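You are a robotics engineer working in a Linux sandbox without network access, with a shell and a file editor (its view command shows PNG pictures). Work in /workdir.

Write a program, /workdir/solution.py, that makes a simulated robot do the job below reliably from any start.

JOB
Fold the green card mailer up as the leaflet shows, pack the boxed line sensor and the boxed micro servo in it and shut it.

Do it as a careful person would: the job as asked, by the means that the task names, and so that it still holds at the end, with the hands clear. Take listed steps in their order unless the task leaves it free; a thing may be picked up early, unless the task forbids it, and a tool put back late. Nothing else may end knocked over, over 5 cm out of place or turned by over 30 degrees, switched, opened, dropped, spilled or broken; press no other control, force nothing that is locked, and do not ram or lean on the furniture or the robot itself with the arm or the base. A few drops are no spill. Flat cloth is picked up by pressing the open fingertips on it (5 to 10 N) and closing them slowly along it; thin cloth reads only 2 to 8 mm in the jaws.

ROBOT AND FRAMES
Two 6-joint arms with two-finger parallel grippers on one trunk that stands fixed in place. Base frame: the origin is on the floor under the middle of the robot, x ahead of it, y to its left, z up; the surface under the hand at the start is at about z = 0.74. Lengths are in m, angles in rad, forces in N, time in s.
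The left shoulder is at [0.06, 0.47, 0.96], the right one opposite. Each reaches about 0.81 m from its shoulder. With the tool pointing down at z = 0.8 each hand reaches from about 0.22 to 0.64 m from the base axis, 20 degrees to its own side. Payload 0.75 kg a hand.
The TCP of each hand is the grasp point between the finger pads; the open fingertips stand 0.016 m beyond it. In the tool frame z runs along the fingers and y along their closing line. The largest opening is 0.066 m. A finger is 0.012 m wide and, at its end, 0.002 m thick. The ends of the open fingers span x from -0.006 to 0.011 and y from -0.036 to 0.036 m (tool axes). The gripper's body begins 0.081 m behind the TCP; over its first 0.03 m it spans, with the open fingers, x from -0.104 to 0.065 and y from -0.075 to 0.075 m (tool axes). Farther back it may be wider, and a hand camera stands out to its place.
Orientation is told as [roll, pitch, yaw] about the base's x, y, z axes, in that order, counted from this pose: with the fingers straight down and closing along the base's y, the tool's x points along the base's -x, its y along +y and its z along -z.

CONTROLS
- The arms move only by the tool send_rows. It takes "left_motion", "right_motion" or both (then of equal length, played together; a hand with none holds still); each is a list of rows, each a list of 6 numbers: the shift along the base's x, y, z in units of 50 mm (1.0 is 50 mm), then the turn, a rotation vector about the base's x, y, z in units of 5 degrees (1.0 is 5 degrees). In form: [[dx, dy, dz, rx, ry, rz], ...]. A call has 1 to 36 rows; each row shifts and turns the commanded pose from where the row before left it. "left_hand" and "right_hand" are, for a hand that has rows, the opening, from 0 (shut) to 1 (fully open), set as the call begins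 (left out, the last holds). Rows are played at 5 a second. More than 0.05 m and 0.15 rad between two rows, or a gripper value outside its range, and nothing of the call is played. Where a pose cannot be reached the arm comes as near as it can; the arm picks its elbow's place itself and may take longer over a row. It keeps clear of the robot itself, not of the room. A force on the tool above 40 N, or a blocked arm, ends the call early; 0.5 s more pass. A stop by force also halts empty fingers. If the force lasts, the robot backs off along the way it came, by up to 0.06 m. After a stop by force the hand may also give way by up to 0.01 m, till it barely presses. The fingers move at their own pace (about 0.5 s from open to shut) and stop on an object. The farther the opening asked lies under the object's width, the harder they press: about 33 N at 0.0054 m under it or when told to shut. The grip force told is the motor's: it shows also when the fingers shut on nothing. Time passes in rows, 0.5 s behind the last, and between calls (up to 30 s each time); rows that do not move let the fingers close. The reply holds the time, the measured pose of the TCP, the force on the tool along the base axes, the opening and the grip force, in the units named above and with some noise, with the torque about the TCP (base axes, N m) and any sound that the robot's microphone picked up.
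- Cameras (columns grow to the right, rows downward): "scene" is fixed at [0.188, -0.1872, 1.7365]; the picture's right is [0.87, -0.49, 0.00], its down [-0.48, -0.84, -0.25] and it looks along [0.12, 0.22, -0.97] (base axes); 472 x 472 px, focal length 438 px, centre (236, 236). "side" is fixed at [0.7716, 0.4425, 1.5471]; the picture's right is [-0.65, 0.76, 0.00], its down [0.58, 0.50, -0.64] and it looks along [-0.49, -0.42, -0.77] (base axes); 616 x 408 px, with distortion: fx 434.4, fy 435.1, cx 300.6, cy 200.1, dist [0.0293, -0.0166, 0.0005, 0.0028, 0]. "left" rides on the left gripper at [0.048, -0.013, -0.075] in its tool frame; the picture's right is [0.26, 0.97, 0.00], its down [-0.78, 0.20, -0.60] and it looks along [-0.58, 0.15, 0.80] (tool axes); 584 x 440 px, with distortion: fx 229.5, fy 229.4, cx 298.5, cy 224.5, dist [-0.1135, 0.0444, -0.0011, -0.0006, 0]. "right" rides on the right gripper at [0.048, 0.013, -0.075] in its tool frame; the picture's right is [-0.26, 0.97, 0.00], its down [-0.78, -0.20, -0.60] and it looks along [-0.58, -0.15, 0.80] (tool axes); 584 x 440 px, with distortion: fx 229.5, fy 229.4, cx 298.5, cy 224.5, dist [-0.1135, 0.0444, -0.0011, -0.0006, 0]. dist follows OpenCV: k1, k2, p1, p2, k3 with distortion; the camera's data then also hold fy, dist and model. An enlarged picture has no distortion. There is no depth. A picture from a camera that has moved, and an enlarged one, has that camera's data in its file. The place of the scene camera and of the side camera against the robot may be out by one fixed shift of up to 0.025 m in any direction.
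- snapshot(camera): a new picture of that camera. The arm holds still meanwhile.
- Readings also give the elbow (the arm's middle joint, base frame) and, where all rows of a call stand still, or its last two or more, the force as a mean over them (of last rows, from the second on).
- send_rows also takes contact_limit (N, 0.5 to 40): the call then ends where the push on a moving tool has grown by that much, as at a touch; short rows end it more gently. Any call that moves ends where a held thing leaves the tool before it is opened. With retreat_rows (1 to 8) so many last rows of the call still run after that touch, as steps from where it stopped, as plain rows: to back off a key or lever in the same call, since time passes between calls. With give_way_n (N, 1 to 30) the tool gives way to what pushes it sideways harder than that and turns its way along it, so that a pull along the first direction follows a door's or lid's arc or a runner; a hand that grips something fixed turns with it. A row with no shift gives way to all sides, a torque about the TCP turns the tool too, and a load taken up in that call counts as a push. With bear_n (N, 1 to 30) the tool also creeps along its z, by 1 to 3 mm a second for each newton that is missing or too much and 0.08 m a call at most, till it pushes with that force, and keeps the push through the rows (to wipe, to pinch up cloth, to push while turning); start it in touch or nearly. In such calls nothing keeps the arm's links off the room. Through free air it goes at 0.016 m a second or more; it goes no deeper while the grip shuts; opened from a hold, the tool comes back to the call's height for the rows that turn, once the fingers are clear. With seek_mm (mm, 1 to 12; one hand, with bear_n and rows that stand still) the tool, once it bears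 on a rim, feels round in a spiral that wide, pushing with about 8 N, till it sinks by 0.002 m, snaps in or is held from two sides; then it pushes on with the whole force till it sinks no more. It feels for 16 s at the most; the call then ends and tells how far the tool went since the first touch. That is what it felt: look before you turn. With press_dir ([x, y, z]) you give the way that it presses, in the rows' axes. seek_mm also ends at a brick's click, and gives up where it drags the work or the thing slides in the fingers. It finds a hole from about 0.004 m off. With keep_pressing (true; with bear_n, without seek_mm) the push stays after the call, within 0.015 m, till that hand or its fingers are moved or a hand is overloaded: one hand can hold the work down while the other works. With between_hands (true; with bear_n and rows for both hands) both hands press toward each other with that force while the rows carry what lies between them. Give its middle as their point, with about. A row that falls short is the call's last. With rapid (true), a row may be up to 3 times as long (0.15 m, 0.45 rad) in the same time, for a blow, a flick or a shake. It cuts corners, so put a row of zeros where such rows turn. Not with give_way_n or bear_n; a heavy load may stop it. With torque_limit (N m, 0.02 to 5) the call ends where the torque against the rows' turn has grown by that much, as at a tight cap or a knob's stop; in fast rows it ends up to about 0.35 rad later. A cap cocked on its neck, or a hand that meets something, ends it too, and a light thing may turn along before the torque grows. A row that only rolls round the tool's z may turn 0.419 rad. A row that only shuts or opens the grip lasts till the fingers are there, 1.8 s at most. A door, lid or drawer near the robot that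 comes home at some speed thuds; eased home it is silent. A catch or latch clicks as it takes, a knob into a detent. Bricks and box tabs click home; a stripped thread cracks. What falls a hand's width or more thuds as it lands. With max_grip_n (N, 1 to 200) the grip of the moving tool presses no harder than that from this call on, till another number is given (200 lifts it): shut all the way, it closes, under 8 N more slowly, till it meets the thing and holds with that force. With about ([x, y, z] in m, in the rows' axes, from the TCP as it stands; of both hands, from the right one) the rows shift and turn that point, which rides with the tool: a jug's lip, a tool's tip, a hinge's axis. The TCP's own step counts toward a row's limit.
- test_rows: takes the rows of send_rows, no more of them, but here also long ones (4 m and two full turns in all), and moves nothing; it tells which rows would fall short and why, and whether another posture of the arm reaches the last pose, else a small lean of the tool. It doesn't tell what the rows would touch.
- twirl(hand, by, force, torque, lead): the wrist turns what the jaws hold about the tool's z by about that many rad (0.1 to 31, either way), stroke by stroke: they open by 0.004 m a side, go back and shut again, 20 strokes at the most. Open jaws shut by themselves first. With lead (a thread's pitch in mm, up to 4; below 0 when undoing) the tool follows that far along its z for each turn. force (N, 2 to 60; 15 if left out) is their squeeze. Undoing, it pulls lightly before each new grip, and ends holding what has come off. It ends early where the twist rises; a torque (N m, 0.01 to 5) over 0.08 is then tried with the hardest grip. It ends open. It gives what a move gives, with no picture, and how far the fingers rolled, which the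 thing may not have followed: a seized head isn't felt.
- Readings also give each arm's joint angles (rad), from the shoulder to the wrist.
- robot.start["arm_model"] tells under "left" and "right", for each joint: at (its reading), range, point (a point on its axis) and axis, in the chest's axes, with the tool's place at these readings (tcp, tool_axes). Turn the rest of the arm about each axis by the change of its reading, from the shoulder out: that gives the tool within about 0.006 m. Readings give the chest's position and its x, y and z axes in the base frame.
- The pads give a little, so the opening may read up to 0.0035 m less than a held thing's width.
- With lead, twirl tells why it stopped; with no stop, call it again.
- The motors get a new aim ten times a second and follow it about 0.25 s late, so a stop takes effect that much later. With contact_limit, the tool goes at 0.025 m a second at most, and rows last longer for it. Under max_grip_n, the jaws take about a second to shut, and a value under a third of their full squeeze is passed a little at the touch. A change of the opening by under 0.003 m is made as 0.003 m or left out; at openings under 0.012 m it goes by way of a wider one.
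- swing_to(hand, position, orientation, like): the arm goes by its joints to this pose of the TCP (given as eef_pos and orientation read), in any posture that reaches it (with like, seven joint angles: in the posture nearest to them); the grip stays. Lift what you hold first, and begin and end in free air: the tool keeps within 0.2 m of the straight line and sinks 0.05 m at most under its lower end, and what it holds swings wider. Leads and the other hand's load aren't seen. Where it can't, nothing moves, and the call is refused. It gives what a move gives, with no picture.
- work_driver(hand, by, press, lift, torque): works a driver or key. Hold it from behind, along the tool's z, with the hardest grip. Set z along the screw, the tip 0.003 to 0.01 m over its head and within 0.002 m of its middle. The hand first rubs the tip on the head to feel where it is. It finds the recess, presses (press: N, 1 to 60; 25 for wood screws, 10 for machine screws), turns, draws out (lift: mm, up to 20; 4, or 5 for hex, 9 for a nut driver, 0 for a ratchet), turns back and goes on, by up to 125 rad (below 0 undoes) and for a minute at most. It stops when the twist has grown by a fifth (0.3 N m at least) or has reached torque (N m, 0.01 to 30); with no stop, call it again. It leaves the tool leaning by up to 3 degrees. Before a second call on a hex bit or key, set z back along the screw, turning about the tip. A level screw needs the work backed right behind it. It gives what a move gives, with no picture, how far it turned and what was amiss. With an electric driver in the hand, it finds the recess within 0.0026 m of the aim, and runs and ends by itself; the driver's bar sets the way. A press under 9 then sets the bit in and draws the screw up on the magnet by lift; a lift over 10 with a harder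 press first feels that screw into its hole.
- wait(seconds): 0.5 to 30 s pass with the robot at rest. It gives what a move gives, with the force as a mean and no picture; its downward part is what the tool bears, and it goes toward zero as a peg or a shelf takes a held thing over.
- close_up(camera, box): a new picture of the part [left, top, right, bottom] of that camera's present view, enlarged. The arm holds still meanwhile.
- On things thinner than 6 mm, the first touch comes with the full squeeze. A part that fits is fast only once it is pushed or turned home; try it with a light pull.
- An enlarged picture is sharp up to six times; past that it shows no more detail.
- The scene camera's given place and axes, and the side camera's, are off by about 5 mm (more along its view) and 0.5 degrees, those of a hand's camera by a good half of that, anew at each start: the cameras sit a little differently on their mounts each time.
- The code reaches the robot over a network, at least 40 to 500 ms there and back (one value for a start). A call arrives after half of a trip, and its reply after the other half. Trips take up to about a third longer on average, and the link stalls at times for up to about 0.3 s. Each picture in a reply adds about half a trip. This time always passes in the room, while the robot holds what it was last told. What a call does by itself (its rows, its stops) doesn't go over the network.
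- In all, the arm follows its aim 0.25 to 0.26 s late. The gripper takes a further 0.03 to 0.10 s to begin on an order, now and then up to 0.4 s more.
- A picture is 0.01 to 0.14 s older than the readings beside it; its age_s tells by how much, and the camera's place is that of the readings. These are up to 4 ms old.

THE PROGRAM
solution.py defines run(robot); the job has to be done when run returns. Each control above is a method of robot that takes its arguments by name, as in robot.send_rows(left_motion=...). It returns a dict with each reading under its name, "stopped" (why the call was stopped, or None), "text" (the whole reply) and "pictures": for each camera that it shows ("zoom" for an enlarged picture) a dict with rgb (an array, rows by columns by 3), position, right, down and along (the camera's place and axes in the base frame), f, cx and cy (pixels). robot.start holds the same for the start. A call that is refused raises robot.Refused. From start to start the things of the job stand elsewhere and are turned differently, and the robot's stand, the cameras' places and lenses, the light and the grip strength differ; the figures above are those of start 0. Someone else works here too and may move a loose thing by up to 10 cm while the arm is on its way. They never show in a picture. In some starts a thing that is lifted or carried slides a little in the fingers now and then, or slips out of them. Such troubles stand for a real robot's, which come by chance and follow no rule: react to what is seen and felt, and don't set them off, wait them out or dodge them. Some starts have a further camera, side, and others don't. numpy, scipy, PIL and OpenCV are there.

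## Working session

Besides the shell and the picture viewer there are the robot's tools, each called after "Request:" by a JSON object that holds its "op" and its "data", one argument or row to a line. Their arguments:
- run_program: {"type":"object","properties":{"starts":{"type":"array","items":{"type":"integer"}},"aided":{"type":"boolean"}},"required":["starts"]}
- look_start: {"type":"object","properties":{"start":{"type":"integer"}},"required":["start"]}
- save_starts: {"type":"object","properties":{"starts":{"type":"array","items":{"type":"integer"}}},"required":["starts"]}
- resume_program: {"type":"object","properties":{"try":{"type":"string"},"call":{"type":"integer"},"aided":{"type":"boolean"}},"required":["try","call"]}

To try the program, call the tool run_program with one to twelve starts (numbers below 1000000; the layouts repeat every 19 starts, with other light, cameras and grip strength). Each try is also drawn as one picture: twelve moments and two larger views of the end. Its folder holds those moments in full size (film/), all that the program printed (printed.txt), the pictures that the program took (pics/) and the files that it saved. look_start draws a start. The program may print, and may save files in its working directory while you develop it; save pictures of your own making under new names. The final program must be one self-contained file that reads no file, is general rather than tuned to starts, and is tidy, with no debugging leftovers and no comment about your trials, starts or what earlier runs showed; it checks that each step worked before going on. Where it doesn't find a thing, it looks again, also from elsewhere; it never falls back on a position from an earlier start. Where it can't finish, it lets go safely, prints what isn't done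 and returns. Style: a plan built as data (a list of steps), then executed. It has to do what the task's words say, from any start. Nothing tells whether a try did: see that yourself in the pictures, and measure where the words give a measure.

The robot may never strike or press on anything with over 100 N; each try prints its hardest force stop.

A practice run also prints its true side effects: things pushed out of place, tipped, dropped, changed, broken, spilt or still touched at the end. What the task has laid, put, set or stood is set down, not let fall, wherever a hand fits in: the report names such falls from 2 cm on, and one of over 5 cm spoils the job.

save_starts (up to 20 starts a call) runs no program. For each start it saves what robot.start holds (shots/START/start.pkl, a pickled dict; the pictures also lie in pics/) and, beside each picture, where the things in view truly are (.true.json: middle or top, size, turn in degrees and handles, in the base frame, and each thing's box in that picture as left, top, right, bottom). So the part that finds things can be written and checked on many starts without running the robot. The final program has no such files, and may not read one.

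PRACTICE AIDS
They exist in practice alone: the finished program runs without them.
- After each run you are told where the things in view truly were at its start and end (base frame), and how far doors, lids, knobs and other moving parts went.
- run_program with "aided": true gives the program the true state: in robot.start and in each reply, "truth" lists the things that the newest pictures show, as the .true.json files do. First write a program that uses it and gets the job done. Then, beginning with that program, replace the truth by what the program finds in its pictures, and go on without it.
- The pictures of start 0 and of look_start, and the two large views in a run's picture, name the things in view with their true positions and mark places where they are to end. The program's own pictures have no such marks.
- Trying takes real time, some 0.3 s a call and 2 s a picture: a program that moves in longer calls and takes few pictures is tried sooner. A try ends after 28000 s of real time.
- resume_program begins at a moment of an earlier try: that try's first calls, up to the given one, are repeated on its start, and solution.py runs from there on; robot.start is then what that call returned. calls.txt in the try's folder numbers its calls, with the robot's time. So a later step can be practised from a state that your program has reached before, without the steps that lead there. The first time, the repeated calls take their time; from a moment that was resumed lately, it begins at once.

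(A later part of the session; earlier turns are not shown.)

Request:
{"op": "run_program", "data": {
  "starts": [50,51,52,53,54,55,56,57,58,59,60,61],
  "aided": true
}}

```text
start 50: the program ran to its end; ended at 872 s after 444 calls; force stops 0; side effects: none; picture: runs/056_start50/film.png
truly, at the start (base frame, m): green card mailer middle [0.307, 0.132, 0.741], turned -58.0 degrees; boxed line sensor middle [0.408, -0.254, 0.748], turned -80.0 degrees; green card mailer inside top [0.31, 0.134, 0.743], turned -58.0 degrees; boxed micro servo middle [0.392, 0.397, 0.748], turned -97.0 degrees; green card mailer right front ear middle [0.298, -0.008, 0.741], turned to -0.0 degrees (shut 90.0, open 0.0); green card mailer right outer wall middle [0.373, 0.028, 0.741], turned to -0.0 degrees (shut 90.0, open 0.0); green card mailer right wall top middle [0.39, 0.0, 0.741], turned to 0.0 degrees (shut 90.0, open 0.0); green card mailer front wall middle [0.236, 0.087, 0.741], turned to 0.0 degrees (shut 90.0, open 0.0); green card mailer right inner wall middle [0.407, -0.027, 0.741], turned to 0.0 degrees (shut 90.0, open 0.0); green card mailer left lid wing middle [0.391, 0.308, 0.741], turned to 0.0 degrees (shut 90.0, open 0.0); green card mailer right back ear middle [0.437, 0.08, 0.741], turned to 0.0 degrees (shut 90.0, open 0.0); green card mailer left back ear middle [0.315, 0.272, 0.741], turned to 0.0 degrees (shut 90.0, open 0.0); green card mailer lid middle [0.446, 0.22, 0.741], turned to -0.0 degrees (shut 90.0, open 0.0); green card mailer tuck flap middle [0.512, 0.262, 0.741], turned to -0.0 degrees (shut 90.0, open 0.0); green card mailer back wall middle [0.377, 0.176, 0.741], turned to -0.0 degrees (shut 90.0, open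 0.0); green card mailer left front ear middle [0.176, 0.183, 0.741], turned to -0.0 degrees (shut 90.0, open 0.0)
truly, at the end (base frame, m): green card mailer middle [0.383, 0.005, 0.741], turned -87.0 degrees; boxed line sensor middle [0.391, -0.029, 0.751], turned 3.0 degrees; green card mailer inside top [0.387, 0.005, 0.743], turned -87.0 degrees; boxed micro servo middle [0.389, 0.043, 0.751], turned -178.0 degrees; green card mailer left wall top middle [0.379, 0.095, 0.801], turned to 87.2 degrees (shut 90.0, open 0.0); green card mailer right wall top middle [0.387, -0.085, 0.801], turned to 82.3 degrees (shut 90.0, open 0.0); green card mailer left outer wall middle [0.379, 0.099, 0.771], turned to 89.5 degrees (shut 90.0, open 0.0); green card mailer left front ear middle [0.347, 0.094, 0.771], turned to 89.4 degrees (shut 90.0, open 0.0); green card mailer left inner wall middle [0.379, 0.092, 0.772], turned to 92.1 degrees (shut 90.0, open 0.0); green card mailer left lid wing middle [0.38, 0.085, 0.777], turned to 95.3 degrees (shut 90.0, open 0.0); green card mailer right front ear middle [0.355, -0.086, 0.771], turned to 89.4 degrees (shut 90.0, open 0.0); green card mailer left back ear middle [0.408, 0.097, 0.769], turned to 89.5 degrees (shut 90.0, open 0.0); green card mailer right outer wall middle [0.388, -0.088, 0.771], turned to 89.6 degrees (shut 90.0, open 0.0); green card mailer right inner wall middle [0.387, -0.081, 0.772], turned to 96.9 degrees (shut 90.0, open 0.0); green card mailer right lid wing middle [0.388, -0.074, 0.777], turned to 95.8 degrees (shut 90.0, open 0.0); green card mailer right back ear middle [0.417, -0.083, 0.769], turned to 89.5 degrees (shut 90.0, open 0.0)
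truly, parts that move: green card mailer right front ear turns from 90 (shut) to 0 (open) degrees: -0 at the start, -54.2 to 152.2 on the way, 89.4 at the end; green card mailer right outer wall turns from 90 (shut) to 0 (open) degrees: -0 at the start, -1.8 to 90.7 on the way, 89.6 at the end; green card mailer right wall top turns from 90 (shut) to 0 (open) degrees: 0 at the start, -1 to 99.2 on the way, 82.3 at the end; green card mailer front wall turns from 90 (shut) to 0 (open) degrees: 0 at the start, 0 to 155.5 on the way, 86.1 at the end; green card mailer right inner wall turns from 90 (shut) to 0 (open) degrees: 0 at the start, 0 to 109.4 on the way, 96.9 at the end; green card mailer left lid wing turns from 90 (shut) to 0 (open) degrees: 0 at the start, -21.4 to 163.3 on the way, 95.3 at the end; green card mailer right back ear turns from 90 (shut) to 0 (open) degrees: 0 at the start, -66 to 153.4 on the way, 89.5 at the end; green card mailer left back ear turns from 90 (shut) to 0 (open) degrees: 0 at the start, -64.6 to 154.6 on the way, 89.5 at the end
The mailer is folded, packed and shut.
t 872.0 {'square the mailer up': 3, 'raise the left side wall': 2}

start 51: the program ran to its end; ended at 822 s after 413 calls; force stops 0; side effects: none; picture: runs/056_start51/film.png
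truly, at the start (base frame, m): green card mailer middle [0.298, -0.06, 0.741], turned -86.0 degrees; boxed line sensor middle [0.387, -0.323, 0.748], turned -68.0 degrees; green card mailer inside top [0.302, -0.06, 0.743], turned -86.0 degrees; boxed micro servo middle [0.341, 0.273, 0.748], turned -60.0 degrees; green card mailer left inner wall middle [0.286, 0.128, 0.741], turned to 0.0 degrees (shut 90.0, open 0.0); green card mailer left wall top middle [0.288, 0.096, 0.741], turned to 0.0 degrees (shut 90.0, open 0.0); green card mailer left outer wall middle [0.29, 0.063, 0.741], turned to -0.0 degrees (shut 90.0, open 0.0); green card mailer left back ear middle [0.373, 0.059, 0.741], turned to 0.0 degrees (shut 90.0, open 0.0); green card mailer right outer wall middle [0.305, -0.183, 0.741], turned to -0.0 degrees (shut 90.0, open 0.0); green card mailer right wall top middle [0.307, -0.215, 0.741], turned to 0.0 degrees (shut 90.0, open 0.0); green card mailer right back ear middle [0.387, -0.168, 0.741], turned to 0.0 degrees (shut 90.0, open 0.0); green card mailer right inner wall middle [0.309, -0.248, 0.741], turned to 0.0 degrees (shut 90.0, open 0.0); green card mailer left front ear middle [0.209, 0.049, 0.741], turned to -0.0 degrees (shut 90.0, open 0.0); green card mailer left lid wing middle [0.457, 0.054, 0.741], turned to 0.0 degrees (shut 90.0, open 0.0); green card mailer right front ear middle [0.223, -0.178, 0.741], turned to -0.0 degrees (shut 90.0, open 0.0); green card mailer back wall middle [0.381, -0.055, 0.741], turned to -0.0 degrees (shut 90.0, open 0.0)
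truly, at the end (base frame, m): green card mailer middle [0.396, 0.012, 0.741], turned -93.0 degrees; boxed line sensor middle [0.392, -0.021, 0.751], turned -4.0 degrees; green card mailer inside top [0.4, 0.011, 0.743], turned -93.0 degrees; boxed micro servo middle [0.406, 0.049, 0.751], turned 178.0 degrees; green card mailer left wall top middle [0.401, 0.102, 0.801], turned to 81.2 degrees (shut 90.0, open 0.0); green card mailer right wall top middle [0.391, -0.078, 0.801], turned to 86.5 degrees (shut 90.0, open 0.0); green card mailer left front ear middle [0.369, 0.103, 0.771], turned to 89.5 degrees (shut 90.0, open 0.0); green card mailer left outer wall middle [0.401, 0.105, 0.771], turned to 89.6 degrees (shut 90.0, open 0.0); green card mailer left inner wall middle [0.401, 0.098, 0.773], turned to 98.0 degrees (shut 90.0, open 0.0); green card mailer left lid wing middle [0.401, 0.092, 0.777], turned to 94.9 degrees (shut 90.0, open 0.0); green card mailer right front ear middle [0.359, -0.077, 0.771], turned to 89.6 degrees (shut 90.0, open 0.0); green card mailer right outer wall middle [0.391, -0.082, 0.771], turned to 89.5 degrees (shut 90.0, open 0.0); green card mailer left back ear middle [0.431, 0.1, 0.769], turned to 89.5 degrees (shut 90.0, open 0.0); green card mailer right inner wall middle [0.391, -0.075, 0.772], turned to 92.8 degrees (shut 90.0, open 0.0); green card mailer right lid wing middle [0.392, -0.07, 0.777], turned to 91.4 degrees (shut 90.0, open 0.0); green card mailer right back ear middle [0.421, -0.08, 0.769], turned to 89.5 degrees (shut 90.0, open 0.0)
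truly, parts that move: green card mailer left inner wall turns from 90 (shut) to 0 (open) degrees: 0 at the start, 0 to 110.5 on the way, 98 at the end; green card mailer left wall top turns from 90 (shut) to 0 (open) degrees: 0 at the start, -0.2 to 99.3 on the way, 81.2 at the end; green card mailer left outer wall turns from 90 (shut) to 0 (open) degrees: -0 at the start, -0 to 90.5 on the way, 89.6 at the end; green card mailer left back ear turns from 90 (shut) to 0 (open) degrees: 0 at the start, -63.6 to 152.4 on the way, 89.5 at the end; green card mailer right outer wall turns from 90 (shut) to 0 (open) degrees: -0 at the start, -0.3 to 90.5 on the way, 89.5 at the end; green card mailer right wall top turns from 90 (shut) to 0 (open) degrees: 0 at the start, -1 to 98.2 on the way, 86.5 at the end; green card mailer right back ear turns from 90 (shut) to 0 (open) degrees: 0 at the start, -64.5 to 153.2 on the way, 89.5 at the end; green card mailer right inner wall turns from 90 (shut) to 0 (open) degrees: 0 at the start, 0 to 109.5 on the way, 92.8 at the end
Setback while trying to set the boxed micro servo aside: the boxed micro servo is not between the fingers
The mailer is folded, packed and shut.
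t 822.2 {'set the boxed micro servo aside': 2, 'square the mailer up': 2}

start 52: the program ran to its end; ended at 933 s after 423 calls; force stops 0; side effects: none; picture: runs/056_start52/film.png
truly, at the start (base frame, m): green card mailer middle [0.285, 0.021, 0.741], turned -91.0 degrees; boxed line sensor middle [0.362, -0.32, 0.748], turned -74.0 degrees; green card mailer inside top [0.289, 0.021, 0.743], turned -91.0 degrees; boxed micro servo middle [0.339, 0.281, 0.748], turned -103.0 degrees; green card mailer right wall top middle [0.281, -0.135, 0.741], turned to 0.0 degrees (shut 90.0, open 0.0); green card mailer right back ear middle [0.364, -0.094, 0.741], turned to 0.0 degrees (shut 90.0, open 0.0); green card mailer right outer wall middle [0.282, -0.102, 0.741], turned to -0.0 degrees (shut 90.0, open 0.0); green card mailer right inner wall middle [0.28, -0.167, 0.741], turned to 0.0 degrees (shut 90.0, open 0.0); green card mailer right lid wing middle [0.448, -0.086, 0.741], turned to 0.0 degrees (shut 90.0, open 0.0); green card mailer right front ear middle [0.2, -0.091, 0.741], turned to -0.0 degrees (shut 90.0, open 0.0); green card mailer back wall middle [0.368, 0.019, 0.741], turned to -0.0 degrees (shut 90.0, open 0.0); green card mailer left outer wall middle [0.287, 0.144, 0.741], turned to -0.0 degrees (shut 90.0, open 0.0); green card mailer left back ear middle [0.369, 0.133, 0.741], turned to 0.0 degrees (shut 90.0, open 0.0); green card mailer left wall top middle [0.288, 0.177, 0.741], turned to 0.0 degrees (shut 90.0, open 0.0); green card mailer left inner wall middle [0.289, 0.209, 0.741], turned to 0.0 degrees (shut 90.0, open 0.0); green card mailer lid middle [0.45, 0.017, 0.741], turned to -0.0 degrees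 (shut 90.0, open 0.0)
truly, at the end (base frame, m): green card mailer middle [0.393, 0.003, 0.741], turned -91.0 degrees; boxed line sensor middle [0.397, -0.029, 0.751], turned -1.0 degrees; green card mailer inside top [0.397, 0.003, 0.743], turned -91.0 degrees; boxed micro servo middle [0.396, 0.041, 0.751], turned 178.0 degrees; green card mailer left wall top middle [0.394, 0.093, 0.801], turned to 86.5 degrees (shut 90.0, open 0.0); green card mailer right wall top middle [0.392, -0.088, 0.801], turned to 86.2 degrees (shut 90.0, open 0.0); green card mailer left front ear middle [0.361, 0.093, 0.771], turned to 89.4 degrees (shut 90.0, open 0.0); green card mailer right front ear middle [0.36, -0.087, 0.771], turned to 89.7 degrees (shut 90.0, open 0.0); green card mailer left outer wall middle [0.394, 0.096, 0.771], turned to 89.5 degrees (shut 90.0, open 0.0); green card mailer right outer wall middle [0.392, -0.091, 0.771], turned to 89.6 degrees (shut 90.0, open 0.0); green card mailer left inner wall middle [0.394, 0.089, 0.772], turned to 92.8 degrees (shut 90.0, open 0.0); green card mailer left lid wing middle [0.394, 0.084, 0.777], turned to 90.9 degrees (shut 90.0, open 0.0); green card mailer right inner wall middle [0.392, -0.084, 0.772], turned to 93.4 degrees (shut 90.0, open 0.0); green card mailer right lid wing middle [0.393, -0.078, 0.777], turned to 92.6 degrees (shut 90.0, open 0.0); green card mailer left back ear middle [0.423, 0.092, 0.769], turned to 89.5 degrees (shut 90.0, open 0.0); green card mailer right back ear middle [0.422, -0.088, 0.769], turned to 89.5 degrees (shut 90.0, open 0.0)
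truly, parts that move: green card mailer right wall top turns from 90 (shut) to 0 (open) degrees: 0 at the start, -1 to 98.8 on the way, 86.2 at the end; green card mailer right back ear turns from 90 (shut) to 0 (open) degrees: 0 at the start, -60 to 153.7 on the way, 89.5 at the end; green card mailer right outer wall turns from 90 (shut) to 0 (open) degrees: -0 at the start, -0.7 to 90.9 on the way, 89.6 at the end; green card mailer right inner wall turns from 90 (shut) to 0 (open) degrees: 0 at the start, 0 to 109 on the way, 93.4 at the end; green card mailer right lid wing turns from 90 (shut) to 0 (open) degrees: 0 at the start, 0 to 160 on the way, 92.6 at the end; green card mailer right front ear turns from 90 (shut) to 0 (open) degrees: -0 at the start, -59.2 to 152.6 on the way, 89.7 at the end; green card mailer back wall turns from 90 (shut) to 0 (open) degrees: -0 at the start, -0.1 to 156.7 on the way, 91.3 at the end; green card mailer left outer wall turns from 90 (shut) to 0 (open) degrees: -0 at the start, -0.1 to 90.7 on the way, 89.5 at the end
The mailer is folded, packed and shut.
t 931.4 {'square the mailer up': 3}

start 53: the program ran to its end; ended at 1084 s after 478 calls; force stops 0; side effects: none; picture: runs/056_start53/film.png
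truly, at the start (base frame, m): green card mailer middle [0.357, -0.054, 0.741], turned -120.0 degrees; boxed line sensor middle [0.397, -0.279, 0.748], turned -62.0 degrees; green card mailer inside top [0.36, -0.056, 0.743], turned -120.0 degrees; boxed micro servo middle [0.465, 0.325, 0.748], turned -69.0 degrees; green card mailer right lid wing middle [0.447, -0.228, 0.741], turned to 0.0 degrees (shut 90.0, open 0.0); green card mailer left front ear middle [0.343, 0.085, 0.741], turned to -0.0 degrees (shut 90.0, open 0.0); green card mailer left inner wall middle [0.452, 0.108, 0.741], turned to 0.0 degrees (shut 90.0, open 0.0); green card mailer right back ear middle [0.37, -0.194, 0.741], turned to 0.0 degrees (shut 90.0, open 0.0); green card mailer left wall top middle [0.436, 0.08, 0.741], turned to 0.0 degrees (shut 90.0, open 0.0); green card mailer left outer wall middle [0.419, 0.052, 0.741], turned to -0.0 degrees (shut 90.0, open 0.0); green card mailer lid middle [0.499, -0.138, 0.741], turned to -0.0 degrees (shut 90.0, open 0.0); green card mailer back wall middle [0.429, -0.097, 0.741], turned to -0.0 degrees (shut 90.0, open 0.0); green card mailer right outer wall middle [0.294, -0.16, 0.741], turned to -0.0 degrees (shut 90.0, open 0.0); green card mailer right wall top middle [0.277, -0.188, 0.741], turned to 0.0 degrees (shut 90.0, open 0.0); green card mailer tuck flap middle [0.567, -0.178, 0.741], turned to -0.0 degrees (shut 90.0, open 0.0); green card mailer right inner wall middle [0.261, -0.216, 0.741], turned to 0.0 degrees (shut 90.0, open 0.0)
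truly, at the end (base frame, m): green card mailer middle [0.384, -0.009, 0.741], turned -91.0 degrees; boxed line sensor middle [0.379, -0.045, 0.751], turned -2.0 degrees; green card mailer inside top [0.388, -0.009, 0.743], turned -91.0 degrees; boxed micro servo middle [0.384, 0.03, 0.751], turned -179.0 degrees; green card mailer right wall top middle [0.382, -0.099, 0.801], turned to 80.6 degrees (shut 90.0, open 0.0); green card mailer left wall top middle [0.385, 0.081, 0.801], turned to 84.6 degrees (shut 90.0, open 0.0); green card mailer right front ear middle [0.35, -0.099, 0.771], turned to 89.5 degrees (shut 90.0, open 0.0); green card mailer right outer wall middle [0.382, -0.103, 0.771], turned to 89.6 degrees (shut 90.0, open 0.0); green card mailer right inner wall middle [0.382, -0.096, 0.773], turned to 98.6 degrees (shut 90.0, open 0.0); green card mailer right lid wing middle [0.383, -0.091, 0.777], turned to 91.7 degrees (shut 90.0, open 0.0); green card mailer left front ear middle [0.353, 0.081, 0.771], turned to 89.7 degrees (shut 90.0, open 0.0); green card mailer left outer wall middle [0.385, 0.084, 0.771], turned to 89.6 degrees (shut 90.0, open 0.0); green card mailer right back ear middle [0.412, -0.1, 0.769], turned to 89.5 degrees (shut 90.0, open 0.0); green card mailer left inner wall middle [0.385, 0.077, 0.772], turned to 94.7 degrees (shut 90.0, open 0.0); green card mailer left lid wing middle [0.386, 0.071, 0.777], turned to 94.3 degrees (shut 90.0, open 0.0); green card mailer left back ear middle [0.415, 0.08, 0.769], turned to 89.5 degrees (shut 90.0, open 0.0)
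truly, parts that move: green card mailer right lid wing turns from 90 (shut) to 0 (open) degrees: 0 at the start, -0.7 to 158.6 on the way, 91.7 at the end; green card mailer left front ear turns from 90 (shut) to 0 (open) degrees: -0 at the start, -69.4 to 154 on the way, 89.7 at the end; green card mailer left inner wall turns from 90 (shut) to 0 (open) degrees: 0 at the start, 0 to 109.9 on the way, 94.7 at the end; green card mailer right back ear turns from 90 (shut) to 0 (open) degrees: 0 at the start, -67.1 to 154.8 on the way, 89.5 at the end; green card mailer left wall top turns from 90 (shut) to 0 (open) degrees: 0 at the start, -0.3 to 97.7 on the way, 84.6 at the end; green card mailer left outer wall turns from 90 (shut) to 0 (open) degrees: -0 at the start, -0 to 90.6 on the way, 89.6 at the end; green card mailer lid turns from 90 (shut) to 0 (open) degrees: -0 at the start, -4.9 to 91.2 on the way, 91.2 at the end; green card mailer back wall turns from 90 (shut) to 0 (open) degrees: -0 at the start, -0.1 to 158.9 on the way, 91.3 at the end
The mailer is folded, packed and shut.
t 1082.3 {'square the mailer up': 5, 'raise a wing': 2, 'crease the tuck flap': 2}

start 54: the program ran to its end; ended at 1019 s after 422 calls; force stops 0; side effects: none; picture: runs/056_start54/film.png
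truly, at the start (base frame, m): green card mailer middle [0.327, 0.015, 0.741], turned -103.0 degrees; boxed line sensor middle [0.391, -0.33, 0.748], turned -123.0 degrees; green card mailer inside top [0.331, 0.014, 0.743], turned -103.0 degrees; boxed micro servo middle [0.396, 0.341, 0.748], turned -74.0 degrees; green card mailer left inner wall middle [0.371, 0.198, 0.741], turned to 0.0 degrees (shut 90.0, open 0.0); green card mailer left wall top middle [0.363, 0.167, 0.741], turned to 0.0 degrees (shut 90.0, open 0.0); green card mailer left outer wall middle [0.356, 0.135, 0.741], turned to -0.0 degrees (shut 90.0, open 0.0); green card mailer left front ear middle [0.274, 0.145, 0.741], turned to -0.0 degrees (shut 90.0, open 0.0); green card mailer left back ear middle [0.434, 0.107, 0.741], turned to 0.0 degrees (shut 90.0, open 0.0); green card mailer right wall top middle [0.291, -0.137, 0.741], turned to 0.0 degrees (shut 90.0, open 0.0); green card mailer right outer wall middle [0.299, -0.105, 0.741], turned to -0.0 degrees (shut 90.0, open 0.0); green card mailer right inner wall middle [0.284, -0.168, 0.741], turned to 0.0 degrees (shut 90.0, open 0.0); green card mailer right front ear middle [0.221, -0.076, 0.741], turned to -0.0 degrees (shut 90.0, open 0.0); green card mailer right back ear middle [0.381, -0.114, 0.741], turned to 0.0 degrees (shut 90.0, open 0.0); green card mailer left lid wing middle [0.513, 0.077, 0.741], turned to 0.0 degrees (shut 90.0, open 0.0); green card mailer front wall middle [0.246, 0.034, 0.741], turned to 0.0 degrees (shut 90.0, open 0.0)
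truly, at the end (base frame, m): green card mailer middle [0.396, 0.005, 0.741], turned -90.0 degrees; boxed line sensor middle [0.402, -0.028, 0.751], turned -1.0 degrees; green card mailer inside top [0.4, 0.005, 0.743], turned -90.0 degrees; boxed micro servo middle [0.4, 0.043, 0.751], turned 180.0 degrees; green card mailer left wall top middle [0.397, 0.095, 0.801], turned to 81.3 degrees (shut 90.0, open 0.0); green card mailer right wall top middle [0.396, -0.086, 0.8], turned to 92.9 degrees (shut 90.0, open 0.0); green card mailer left front ear middle [0.366, 0.095, 0.77], turned to 89.5 degrees (shut 90.0, open 0.0); green card mailer left outer wall middle [0.397, 0.098, 0.771], turned to 89.6 degrees (shut 90.0, open 0.0); green card mailer right front ear middle [0.365, -0.085, 0.77], turned to 89.5 degrees (shut 90.0, open 0.0); green card mailer left inner wall middle [0.397, 0.091, 0.773], turned to 97.9 degrees (shut 90.0, open 0.0); green card mailer right outer wall middle [0.396, -0.089, 0.771], turned to 89.5 degrees (shut 90.0, open 0.0); green card mailer left lid wing middle [0.398, 0.085, 0.777], turned to 93.1 degrees (shut 90.0, open 0.0); green card mailer right inner wall middle [0.396, -0.082, 0.771], turned to 86.4 degrees (shut 90.0, open 0.0); green card mailer right lid wing middle [0.396, -0.076, 0.777], turned to 94.5 degrees (shut 90.0, open 0.0); green card mailer left back ear middle [0.427, 0.095, 0.769], turned to 89.5 degrees (shut 90.0, open 0.0); green card mailer right back ear middle [0.425, -0.086, 0.769], turned to 89.5 degrees (shut 90.0, open 0.0)
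truly, parts that move: green card mailer left inner wall turns from 90 (shut) to 0 (open) degrees: 0 at the start, 0 to 110.1 on the way, 97.9 at the end; green card mailer left wall top turns from 90 (shut) to 0 (open) degrees: 0 at the start, -0.2 to 98.7 on the way, 81.3 at the end; green card mailer left outer wall turns from 90 (shut) to 0 (open) degrees: -0 at the start, -0 to 91 on the way, 89.6 at the end; green card mailer left front ear turns from 90 (shut) to 0 (open) degrees: -0 at the start, -63.5 to 152.5 on the way, 89.5 at the end; green card mailer left back ear turns from 90 (shut) to 0 (open) degrees: 0 at the start, -61.7 to 155.3 on the way, 89.5 at the end; green card mailer right wall top turns from 90 (shut) to 0 (open) degrees: 0 at the start, -0.9 to 99.1 on the way, 92.9 at the end; green card mailer right outer wall turns from 90 (shut) to 0 (open) degrees: -0 at the start, -0.4 to 91.2 on the way, 89.5 at the end; green card mailer right inner wall turns from 90 (shut) to 0 (open) degrees: 0 at the start, 0 to 109.7 on the way, 86.4 at the end
Setback while trying to pack the boxed line sensor: the boxed line sensor is not between the fingers
The mailer is folded, packed and shut.
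t 1016.7 {'square the mailer up': 3, 'pack the boxed line sensor': 2}

start 55: the program ran to its end; ended at 982 s after 445 calls; force stops 0; side effects: none; picture: runs/056_start55/film.png
truly, at the start (base frame, m): green card mailer middle [0.357, 0.042, 0.741], turned -119.0 degrees; boxed line sensor middle [0.459, -0.289, 0.748], turned -67.0 degrees; green card mailer inside top [0.361, 0.04, 0.743], turned -119.0 degrees; boxed micro servo middle [0.404, 0.387, 0.748], turned -97.0 degrees; green card mailer left wall top middle [0.432, 0.179, 0.741], turned to 0.0 degrees (shut 90.0, open 0.0); green card mailer left inner wall middle [0.448, 0.207, 0.741], turned to 0.0 degrees (shut 90.0, open 0.0); green card mailer left outer wall middle [0.416, 0.15, 0.741], turned to -0.0 degrees (shut 90.0, open 0.0); green card mailer left front ear middle [0.34, 0.181, 0.741], turned to -0.0 degrees (shut 90.0, open 0.0); green card mailer left back ear middle [0.484, 0.102, 0.741], turned to 0.0 degrees (shut 90.0, open 0.0); green card mailer front wall middle [0.284, 0.082, 0.741], turned to 0.0 degrees (shut 90.0, open 0.0); green card mailer back wall middle [0.431, 0.002, 0.741], turned to -0.0 degrees (shut 90.0, open 0.0); green card mailer left lid wing middle [0.553, 0.053, 0.741], turned to 0.0 degrees (shut 90.0, open 0.0); green card mailer right wall top middle [0.282, -0.095, 0.741], turned to 0.0 degrees (shut 90.0, open 0.0); green card mailer right inner wall middle [0.267, -0.123, 0.741], turned to 0.0 degrees (shut 90.0, open 0.0); green card mailer right outer wall middle [0.298, -0.066, 0.741], turned to -0.0 degrees (shut 90.0, open 0.0); green card mailer right front ear middle [0.231, -0.018, 0.741], turned to -0.0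 degrees (shut 90.0, open 0.0)
truly, at the end (base frame, m): green card mailer middle [0.395, 0.001, 0.741], turned -89.0 degrees; boxed line sensor middle [0.402, -0.03, 0.751], turned 0.0 degrees; green card mailer inside top [0.399, 0.001, 0.743], turned -89.0 degrees; boxed micro servo middle [0.397, 0.039, 0.751], turned 180.0 degrees; green card mailer left wall top middle [0.393, 0.091, 0.801], turned to 80.5 degrees (shut 90.0, open 0.0); green card mailer right wall top middle [0.397, -0.089, 0.801], turned to 86.7 degrees (shut 90.0, open 0.0); green card mailer left front ear middle [0.36, 0.091, 0.772], turned to 89.4 degrees (shut 90.0, open 0.0); green card mailer left outer wall middle [0.393, 0.095, 0.771], turned to 89.6 degrees (shut 90.0, open 0.0); green card mailer left inner wall middle [0.393, 0.088, 0.773], turned to 98.7 degrees (shut 90.0, open 0.0); green card mailer left lid wing middle [0.394, 0.082, 0.777], turned to 93.6 degrees (shut 90.0, open 0.0); green card mailer right front ear middle [0.364, -0.089, 0.772], turned to 89.6 degrees (shut 90.0, open 0.0); green card mailer right outer wall middle [0.397, -0.092, 0.771], turned to 89.6 degrees (shut 90.0, open 0.0); green card mailer left back ear middle [0.422, 0.092, 0.769], turned to 89.5 degrees (shut 90.0, open 0.0); green card mailer right inner wall middle [0.397, -0.085, 0.772], turned to 93.4 degrees (shut 90.0, open 0.0); green card mailer right lid wing middle [0.397, -0.078, 0.777], turned to 96.0 degrees (shut 90.0, open 0.0); green card mailer right back ear middle [0.427, -0.088, 0.769], turned to 89.5 degrees (shut 90.0, open 0.0)
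truly, parts that move: green card mailer left wall top turns from 90 (shut) to 0 (open) degrees: 0 at the start, -0.2 to 98.6 on the way, 80.5 at the end; green card mailer left inner wall turns from 90 (shut) to 0 (open) degrees: 0 at the start, 0 to 109.6 on the way, 98.7 at the end; green card mailer left outer wall turns from 90 (shut) to 0 (open) degrees: -0 at the start, -0 to 90.5 on the way, 89.6 at the end; green card mailer left front ear turns from 90 (shut) to 0 (open) degrees: -0 at the start, -41.3 to 153.7 on the way, 89.4 at the end; green card mailer left back ear turns from 90 (shut) to 0 (open) degrees: 0 at the start, -62.6 to 154.5 on the way, 89.5 at the end; green card mailer front wall turns from 90 (shut) to 0 (open) degrees: 0 at the start, 0 to 151.8 on the way, 85.1 at the end; green card mailer back wall turns from 90 (shut) to 0 (open) degrees: -0 at the start, -0.1 to 158 on the way, 91.3 at the end; green card mailer left lid wing turns from 90 (shut) to 0 (open) degrees: 0 at the start, -23.4 to 161.3 on the way, 93.6 at the end
The mailer is folded, packed and shut.
t 980.5 {'square the mailer up': 3, 'roll the right side wall over': 2}

start 56: the program ran to its end; ended at 880 s after 428 calls; force stops 0; side effects: none; picture: runs/056_start56/film.png
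truly, at the start (base frame, m): green card mailer middle [0.335, -0.023, 0.741], turned -109.0 degrees; boxed line sensor middle [0.439, -0.288, 0.748], turned -99.0 degrees; green card mailer inside top [0.339, -0.024, 0.743], turned -109.0 degrees; boxed micro servo middle [0.456, 0.344, 0.748], turned -112.0 degrees; green card mailer left inner wall middle [0.395, 0.156, 0.741], turned to 0.0 degrees (shut 90.0, open 0.0); green card mailer left wall top middle [0.385, 0.125, 0.741], turned to 0.0 degrees (shut 90.0, open 0.0); green card mailer left outer wall middle [0.374, 0.094, 0.741], turned to -0.0 degrees (shut 90.0, open 0.0); green card mailer left front ear middle [0.293, 0.111, 0.741], turned to -0.0 degrees (shut 90.0, open 0.0); green card mailer left back ear middle [0.449, 0.059, 0.741], turned to 0.0 degrees (shut 90.0, open 0.0); green card mailer right wall top middle [0.285, -0.17, 0.741], turned to 0.0 degrees (shut 90.0, open 0.0); green card mailer right outer wall middle [0.296, -0.139, 0.741], turned to -0.0 degrees (shut 90.0, open 0.0); green card mailer right inner wall middle [0.275, -0.201, 0.741], turned to 0.0 degrees (shut 90.0, open 0.0); green card mailer front wall middle [0.256, 0.004, 0.741], turned to 0.0 degrees (shut 90.0, open 0.0); green card mailer right back ear middle [0.377, -0.157, 0.741], turned to 0.0 degrees (shut 90.0, open 0.0); green card mailer left lid wing middle [0.525, 0.023, 0.741], turned to 0.0 degrees (shut 90.0, open 0.0); green card mailer right front ear middle [0.221, -0.104, 0.741], turned to -0.0 degrees (shut 90.0, open 0.0)
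truly, at the end (base frame, m): green card mailer middle [0.394, 0.007, 0.741], turned -93.0 degrees; boxed line sensor middle [0.4, -0.027, 0.751], turned -3.0 degrees; green card mailer inside top [0.398, 0.007, 0.743], turned -93.0 degrees; boxed micro servo middle [0.403, 0.049, 0.751], turned 178.0 degrees; green card mailer left wall top middle [0.399, 0.097, 0.801], turned to 81.8 degrees (shut 90.0, open 0.0); green card mailer right wall top middle [0.389, -0.083, 0.801], turned to 82.7 degrees (shut 90.0, open 0.0); green card mailer left front ear middle [0.367, 0.099, 0.771], turned to 89.4 degrees (shut 90.0, open 0.0); green card mailer left outer wall middle [0.399, 0.1, 0.771], turned to 89.6 degrees (shut 90.0, open 0.0); green card mailer right front ear middle [0.356, -0.081, 0.771], turned to 89.6 degrees (shut 90.0, open 0.0); green card mailer right outer wall middle [0.388, -0.087, 0.771], turned to 89.6 degrees (shut 90.0, open 0.0); green card mailer left inner wall middle [0.399, 0.093, 0.772], turned to 97.5 degrees (shut 90.0, open 0.0); green card mailer left lid wing middle [0.399, 0.088, 0.777], turned to 91.3 degrees (shut 90.0, open 0.0); green card mailer right inner wall middle [0.389, -0.079, 0.772], turned to 96.5 degrees (shut 90.0, open 0.0); green card mailer right lid wing middle [0.39, -0.074, 0.777], turned to 93.4 degrees (shut 90.0, open 0.0); green card mailer left back ear middle [0.428, 0.095, 0.769], turned to 89.5 degrees (shut 90.0, open 0.0); green card mailer right back ear middle [0.418, -0.085, 0.769], turned to 89.5 degrees (shut 90.0, open 0.0)
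truly, parts that move: green card mailer left inner wall turns from 90 (shut) to 0 (open) degrees: 0 at the start, 0 to 109.9 on the way, 97.5 at the end; green card mailer left wall top turns from 90 (shut) to 0 (open) degrees: 0 at the start, -0.2 to 98.7 on the way, 81.8 at the end; green card mailer left outer wall turns from 90 (shut) to 0 (open) degrees: -0 at the start, -0 to 91 on the way, 89.6 at the end; green card mailer left front ear turns from 90 (shut) to 0 (open) degrees: -0 at the start, -60.8 to 152.6 on the way, 89.4 at the end; green card mailer left back ear turns from 90 (shut) to 0 (open) degrees: 0 at the start, -60.2 to 153.6 on the way, 89.5 at the end; green card mailer right wall top turns from 90 (shut) to 0 (open) degrees: 0 at the start, -1 to 98.6 on the way, 82.7 at the end; green card mailer right outer wall turns from 90 (shut) to 0 (open) degrees: -0 at the start, -0.3 to 91 on the way, 89.6 at the end; green card mailer right inner wall turns from 90 (shut) to 0 (open) degrees: 0 at the start, 0 to 109.6 on the way, 96.5 at the end
Setback while trying to pack the boxed micro servo: the boxed micro servo is not between the fingers
The mailer is folded, packed and shut.
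t 878.9 {'square the mailer up': 2, 'pack the boxed micro servo': 2}

start 57: the program ran to its end; ended at 868 s after 426 calls; force stops 0; side effects: none; picture: runs/056_start57/film.png
truly, at the start (base frame, m): green card mailer middle [0.332, -0.052, 0.741], turned -90.0 degrees; boxed line sensor middle [0.369, -0.335, 0.748], turned -106.0 degrees; green card mailer inside top [0.336, -0.052, 0.743], turned -90.0 degrees; boxed micro servo middle [0.408, 0.313, 0.748], turned -118.0 degrees; green card mailer right outer wall middle [0.333, -0.175, 0.741], turned to -0.0 degrees (shut 90.0, open 0.0); green card mailer right wall top middle [0.333, -0.208, 0.741], turned to 0.0 degrees (shut 90.0, open 0.0); green card mailer left outer wall middle [0.332, 0.071, 0.741], turned to -0.0 degrees (shut 90.0, open 0.0); green card mailer left wall top middle [0.332, 0.104, 0.741], turned to 0.0 degrees (shut 90.0, open 0.0); green card mailer right front ear middle [0.25, -0.166, 0.741], turned to -0.0 degrees (shut 90.0, open 0.0); green card mailer right inner wall middle [0.333, -0.24, 0.741], turned to 0.0 degrees (shut 90.0, open 0.0); green card mailer left inner wall middle [0.332, 0.136, 0.741], turned to 0.0 degrees (shut 90.0, open 0.0); green card mailer left back ear middle [0.414, 0.062, 0.741], turned to 0.0 degrees (shut 90.0, open 0.0); green card mailer right back ear middle [0.415, -0.165, 0.741], turned to 0.0 degrees (shut 90.0, open 0.0); green card mailer left front ear middle [0.25, 0.062, 0.741], turned to -0.0 degrees (shut 90.0, open 0.0); green card mailer front wall middle [0.249, -0.052, 0.741], turned to 0.0 degrees (shut 90.0, open 0.0); green card mailer back wall middle [0.416, -0.051, 0.741], turned to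 -0.0 degrees (shut 90.0, open 0.0)
truly, at the end (base frame, m): green card mailer middle [0.383, 0.007, 0.741], turned -88.0 degrees; boxed line sensor middle [0.387, -0.024, 0.751], turned 2.0 degrees; green card mailer inside top [0.387, 0.007, 0.743], turned -88.0 degrees; boxed micro servo middle [0.382, 0.045, 0.751], turned -179.0 degrees; green card mailer left wall top middle [0.38, 0.097, 0.801], turned to 82.7 degrees (shut 90.0, open 0.0); green card mailer right wall top middle [0.386, -0.083, 0.801], turned to 81.8 degrees (shut 90.0, open 0.0); green card mailer left front ear middle [0.348, 0.096, 0.771], turned to 89.4 degrees (shut 90.0, open 0.0); green card mailer left outer wall middle [0.38, 0.1, 0.771], turned to 89.6 degrees (shut 90.0, open 0.0); green card mailer right front ear middle [0.354, -0.084, 0.771], turned to 89.7 degrees (shut 90.0, open 0.0); green card mailer left inner wall middle [0.38, 0.093, 0.772], turned to 96.5 degrees (shut 90.0, open 0.0); green card mailer right outer wall middle [0.386, -0.087, 0.771], turned to 89.6 degrees (shut 90.0, open 0.0); green card mailer left lid wing middle [0.381, 0.088, 0.777], turned to 91.9 degrees (shut 90.0, open 0.0); green card mailer right inner wall middle [0.386, -0.079, 0.772], turned to 97.4 degrees (shut 90.0, open 0.0); green card mailer left back ear middle [0.409, 0.098, 0.769], turned to 89.5 degrees (shut 90.0, open 0.0); green card mailer right lid wing middle [0.386, -0.074, 0.777], turned to 92.4 degrees (shut 90.0, open 0.0); green card mailer right back ear middle [0.416, -0.082, 0.769], turned to 89.5 degrees (shut 90.0, open 0.0)
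truly, parts that move: green card mailer right outer wall turns from 90 (shut) to 0 (open) degrees: -0 at the start, -0.6 to 90.6 on the way, 89.6 at the end; green card mailer right wall top turns from 90 (shut) to 0 (open) degrees: 0 at the start, -1 to 98.5 on the way, 81.8 at the end; green card mailer left outer wall turns from 90 (shut) to 0 (open) degrees: -0 at the start, -0 to 90.6 on the way, 89.6 at the end; green card mailer left wall top turns from 90 (shut) to 0 (open) degrees: 0 at the start, -0.1 to 98.7 on the way, 82.7 at the end; green card mailer right front ear turns from 90 (shut) to 0 (open) degrees: -0 at the start, -69 to 154.4 on the way, 89.7 at the end; green card mailer right inner wall turns from 90 (shut) to 0 (open) degrees: 0 at the start, 0 to 109.7 on the way, 97.4 at the end; green card mailer left inner wall turns from 90 (shut) to 0 (open) degrees: 0 at the start, 0 to 109.7 on the way, 96.5 at the end; green card mailer left back ear turns from 90 (shut) to 0 (open) degrees: 0 at the start, -62.5 to 152.4 on the way, 89.5 at the end
The mailer is folded, packed and shut.
t 866.9 {'square the mailer up': 3, 'raise a wing': 2}

start 58: the program ran to its end; ended at 989 s after 412 calls; force stops 0; side effects: none; picture: runs/056_start58/film.png
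truly, at the start (base frame, m): green card mailer middle [0.312, -0.067, 0.741], turned -59.0 degrees; boxed line sensor middle [0.358, -0.329, 0.748], turned -87.0 degrees; green card mailer inside top [0.316, -0.065, 0.743], turned -59.0 degrees; boxed micro servo middle [0.404, 0.285, 0.748], turned -67.0 degrees; green card mailer right outer wall middle [0.375, -0.173, 0.741], turned to -0.0 degrees (shut 90.0, open 0.0); green card mailer right wall top middle [0.391, -0.201, 0.741], turned to 0.0 degrees (shut 90.0, open 0.0); green card mailer right inner wall middle [0.408, -0.229, 0.741], turned to 0.0 degrees (shut 90.0, open 0.0); green card mailer right front ear middle [0.299, -0.206, 0.741], turned to -0.0 degrees (shut 90.0, open 0.0); green card mailer right back ear middle [0.441, -0.123, 0.741], turned to 0.0 degrees (shut 90.0, open 0.0); green card mailer front wall middle [0.24, -0.109, 0.741], turned to 0.0 degrees (shut 90.0, open 0.0); green card mailer back wall middle [0.384, -0.024, 0.741], turned to -0.0 degrees (shut 90.0, open 0.0); green card mailer right lid wing middle [0.508, -0.071, 0.741], turned to 0.0 degrees (shut 90.0, open 0.0); green card mailer left wall top middle [0.233, 0.067, 0.741], turned to 0.0 degrees (shut 90.0, open 0.0); green card mailer left inner wall middle [0.216, 0.095, 0.741], turned to 0.0 degrees (shut 90.0, open 0.0); green card mailer left back ear middle [0.325, 0.073, 0.741], turned to 0.0 degrees (shut 90.0, open 0.0); green card mailer left outer wall middle [0.249, 0.039, 0.741], turned to -0.0 degrees (shut 90.0, open 0.0)
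truly, at the end (base frame, m): green card mailer middle [0.395, 0.008, 0.741], turned -92.0 degrees; boxed line sensor middle [0.4, -0.026, 0.751], turned -1.0 degrees; green card mailer inside top [0.399, 0.008, 0.743], turned -92.0 degrees; boxed micro servo middle [0.402, 0.047, 0.751], turned 177.0 degrees; green card mailer left wall top middle [0.398, 0.098, 0.801], turned to 82.0 degrees (shut 90.0, open 0.0); green card mailer right wall top middle [0.392, -0.082, 0.801], turned to 84.7 degrees (shut 90.0, open 0.0); green card mailer left front ear middle [0.367, 0.099, 0.77], turned to 89.5 degrees (shut 90.0, open 0.0); green card mailer left outer wall middle [0.398, 0.101, 0.771], turned to 89.6 degrees (shut 90.0, open 0.0); green card mailer left inner wall middle [0.398, 0.094, 0.772], turned to 97.3 degrees (shut 90.0, open 0.0); green card mailer left lid wing middle [0.399, 0.089, 0.777], turned to 91.8 degrees (shut 90.0, open 0.0); green card mailer right front ear middle [0.36, -0.081, 0.77], turned to 89.5 degrees (shut 90.0, open 0.0); green card mailer right outer wall middle [0.391, -0.086, 0.771], turned to 89.5 degrees (shut 90.0, open 0.0); green card mailer left back ear middle [0.428, 0.097, 0.769], turned to 89.5 degrees (shut 90.0, open 0.0); green card mailer right inner wall middle [0.392, -0.079, 0.772], turned to 94.6 degrees (shut 90.0, open 0.0); green card mailer right lid wing middle [0.393, -0.073, 0.777], turned to 93.6 degrees (shut 90.0, open 0.0); green card mailer right back ear middle [0.421, -0.083, 0.769], turned to 89.5 degrees (shut 90.0, open 0.0)
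truly, parts that move: green card mailer right outer wall turns from 90 (shut) to 0 (open) degrees: -0 at the start, -2.5 to 90.5 on the way, 89.5 at the end; green card mailer right wall top turns from 90 (shut) to 0 (open) degrees: 0 at the start, -0.9 to 99.3 on the way, 84.7 at the end; green card mailer right inner wall turns from 90 (shut) to 0 (open) degrees: 0 at the start, 0 to 105.3 on the way, 94.6 at the end; green card mailer right front ear turns from 90 (shut) to 0 (open) degrees: -0 at the start, -32.3 to 149.8 on the way, 89.5 at the end; green card mailer right back ear turns from 90 (shut) to 0 (open) degrees: 0 at the start, -60.1 to 152.4 on the way, 89.5 at the end; green card mailer front wall turns from 90 (shut) to 0 (open) degrees: 0 at the start, 0 to 149.6 on the way, 88.3 at the end; green card mailer back wall turns from 90 (shut) to 0 (open) degrees: -0 at the start, -0.1 to 156.7 on the way, 91.3 at the end; green card mailer right lid wing turns from 90 (shut) to 0 (open) degrees: 0 at the start, -0.5 to 162.6 on the way, 93.6 at the end
The mailer is folded, packed and shut.
t 986.9 {'square the mailer up': 2}

start 59: the program ran to its end; ended at 1011 s after 451 calls; force stops 1, the hardest at 50 N; side effects: none; picture: runs/056_start59/film.png
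truly, at the start (base frame, m): green card mailer middle [0.302, 0.018, 0.741], turned -121.0 degrees; boxed line sensor middle [0.352, -0.291, 0.748], turned -59.0 degrees; green card mailer inside top [0.306, 0.016, 0.743], turned -121.0 degrees; boxed micro servo middle [0.338, 0.313, 0.748], turned -102.0 degrees; green card mailer left inner wall middle [0.398, 0.18, 0.741], turned to 0.0 degrees (shut 90.0, open 0.0); green card mailer left wall top middle [0.382, 0.152, 0.741], turned to 0.0 degrees (shut 90.0, open 0.0); green card mailer left outer wall middle [0.365, 0.124, 0.741], turned to -0.0 degrees (shut 90.0, open 0.0); green card mailer right back ear middle [0.315, -0.122, 0.741], turned to 0.0 degrees (shut 90.0, open 0.0); green card mailer right lid wing middle [0.392, -0.156, 0.741], turned to 0.0 degrees (shut 90.0, open 0.0); green card mailer left back ear middle [0.431, 0.074, 0.741], turned to 0.0 degrees (shut 90.0, open 0.0); green card mailer back wall middle [0.374, -0.025, 0.741], turned to -0.0 degrees (shut 90.0, open 0.0); green card mailer left front ear middle [0.29, 0.158, 0.741], turned to -0.0 degrees (shut 90.0, open 0.0); green card mailer right outer wall middle [0.24, -0.088, 0.741], turned to -0.0 degrees (shut 90.0, open 0.0); green card mailer right wall top middle [0.223, -0.116, 0.741], turned to 0.0 degrees (shut 90.0, open 0.0); green card mailer lid middle [0.445, -0.066, 0.741], turned to -0.0 degrees (shut 90.0, open 0.0); green card mailer right inner wall middle [0.206, -0.144, 0.741], turned to 0.0 degrees (shut 90.0, open 0.0)
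truly, at the end (base frame, m): green card mailer middle [0.396, -0.009, 0.741], turned -91.0 degrees; boxed line sensor middle [0.397, -0.044, 0.751], turned -1.0 degrees; green card mailer inside top [0.4, -0.009, 0.743], turned -91.0 degrees; boxed micro servo middle [0.401, 0.03, 0.751], turned 178.0 degrees; green card mailer right wall top middle [0.395, -0.1, 0.801], turned to 81.0 degrees (shut 90.0, open 0.0); green card mailer left wall top middle [0.397, 0.081, 0.801], turned to 81.3 degrees (shut 90.0, open 0.0); green card mailer right front ear middle [0.362, -0.099, 0.771], turned to 89.5 degrees (shut 90.0, open 0.0); green card mailer right outer wall middle [0.394, -0.103, 0.771], turned to 89.6 degrees (shut 90.0, open 0.0); green card mailer right inner wall middle [0.395, -0.096, 0.773], turned to 98.3 degrees (shut 90.0, open 0.0); green card mailer right lid wing middle [0.395, -0.09, 0.777], turned to 93.3 degrees (shut 90.0, open 0.0); green card mailer left front ear middle [0.365, 0.081, 0.771], turned to 89.5 degrees (shut 90.0, open 0.0); green card mailer left outer wall middle [0.397, 0.084, 0.771], turned to 89.6 degrees (shut 90.0, open 0.0); green card mailer right back ear middle [0.424, -0.1, 0.769], turned to 89.5 degrees (shut 90.0, open 0.0); green card mailer left inner wall middle [0.397, 0.077, 0.773], turned to 98.0 degrees (shut 90.0, open 0.0); green card mailer left lid wing middle [0.398, 0.072, 0.777], turned to 90.7 degrees (shut 90.0, open 0.0); green card mailer left back ear middle [0.427, 0.08, 0.769], turned to 89.5 degrees (shut 90.0, open 0.0)
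truly, parts that move: green card mailer left inner wall turns from 90 (shut) to 0 (open) degrees: 0 at the start, 0 to 109.8 on the way, 98 at the end; green card mailer left wall top turns from 90 (shut) to 0 (open) degrees: 0 at the start, -0.2 to 97.8 on the way, 81.3 at the end; green card mailer left outer wall turns from 90 (shut) to 0 (open) degrees: -0 at the start, -0 to 90.5 on the way, 89.6 at the end; green card mailer right back ear turns from 90 (shut) to 0 (open) degrees: 0 at the start, -60.9 to 152.4 on the way, 89.5 at the end; green card mailer right lid wing turns from 90 (shut) to 0 (open) degrees: 0 at the start, 0 to 160.1 on the way, 93.3 at the end; green card mailer left back ear turns from 90 (shut) to 0 (open) degrees: 0 at the start, -59.4 to 150.2 on the way, 89.5 at the end; green card mailer back wall turns from 90 (shut) to 0 (open) degrees: -0 at the start, -0 to 157 on the way, 91.3 at the end; green card mailer left front ear turns from 90 (shut) to 0 (open) degrees: -0 at the start, -67.4 to 152.7 on the way, 89.5 at the end
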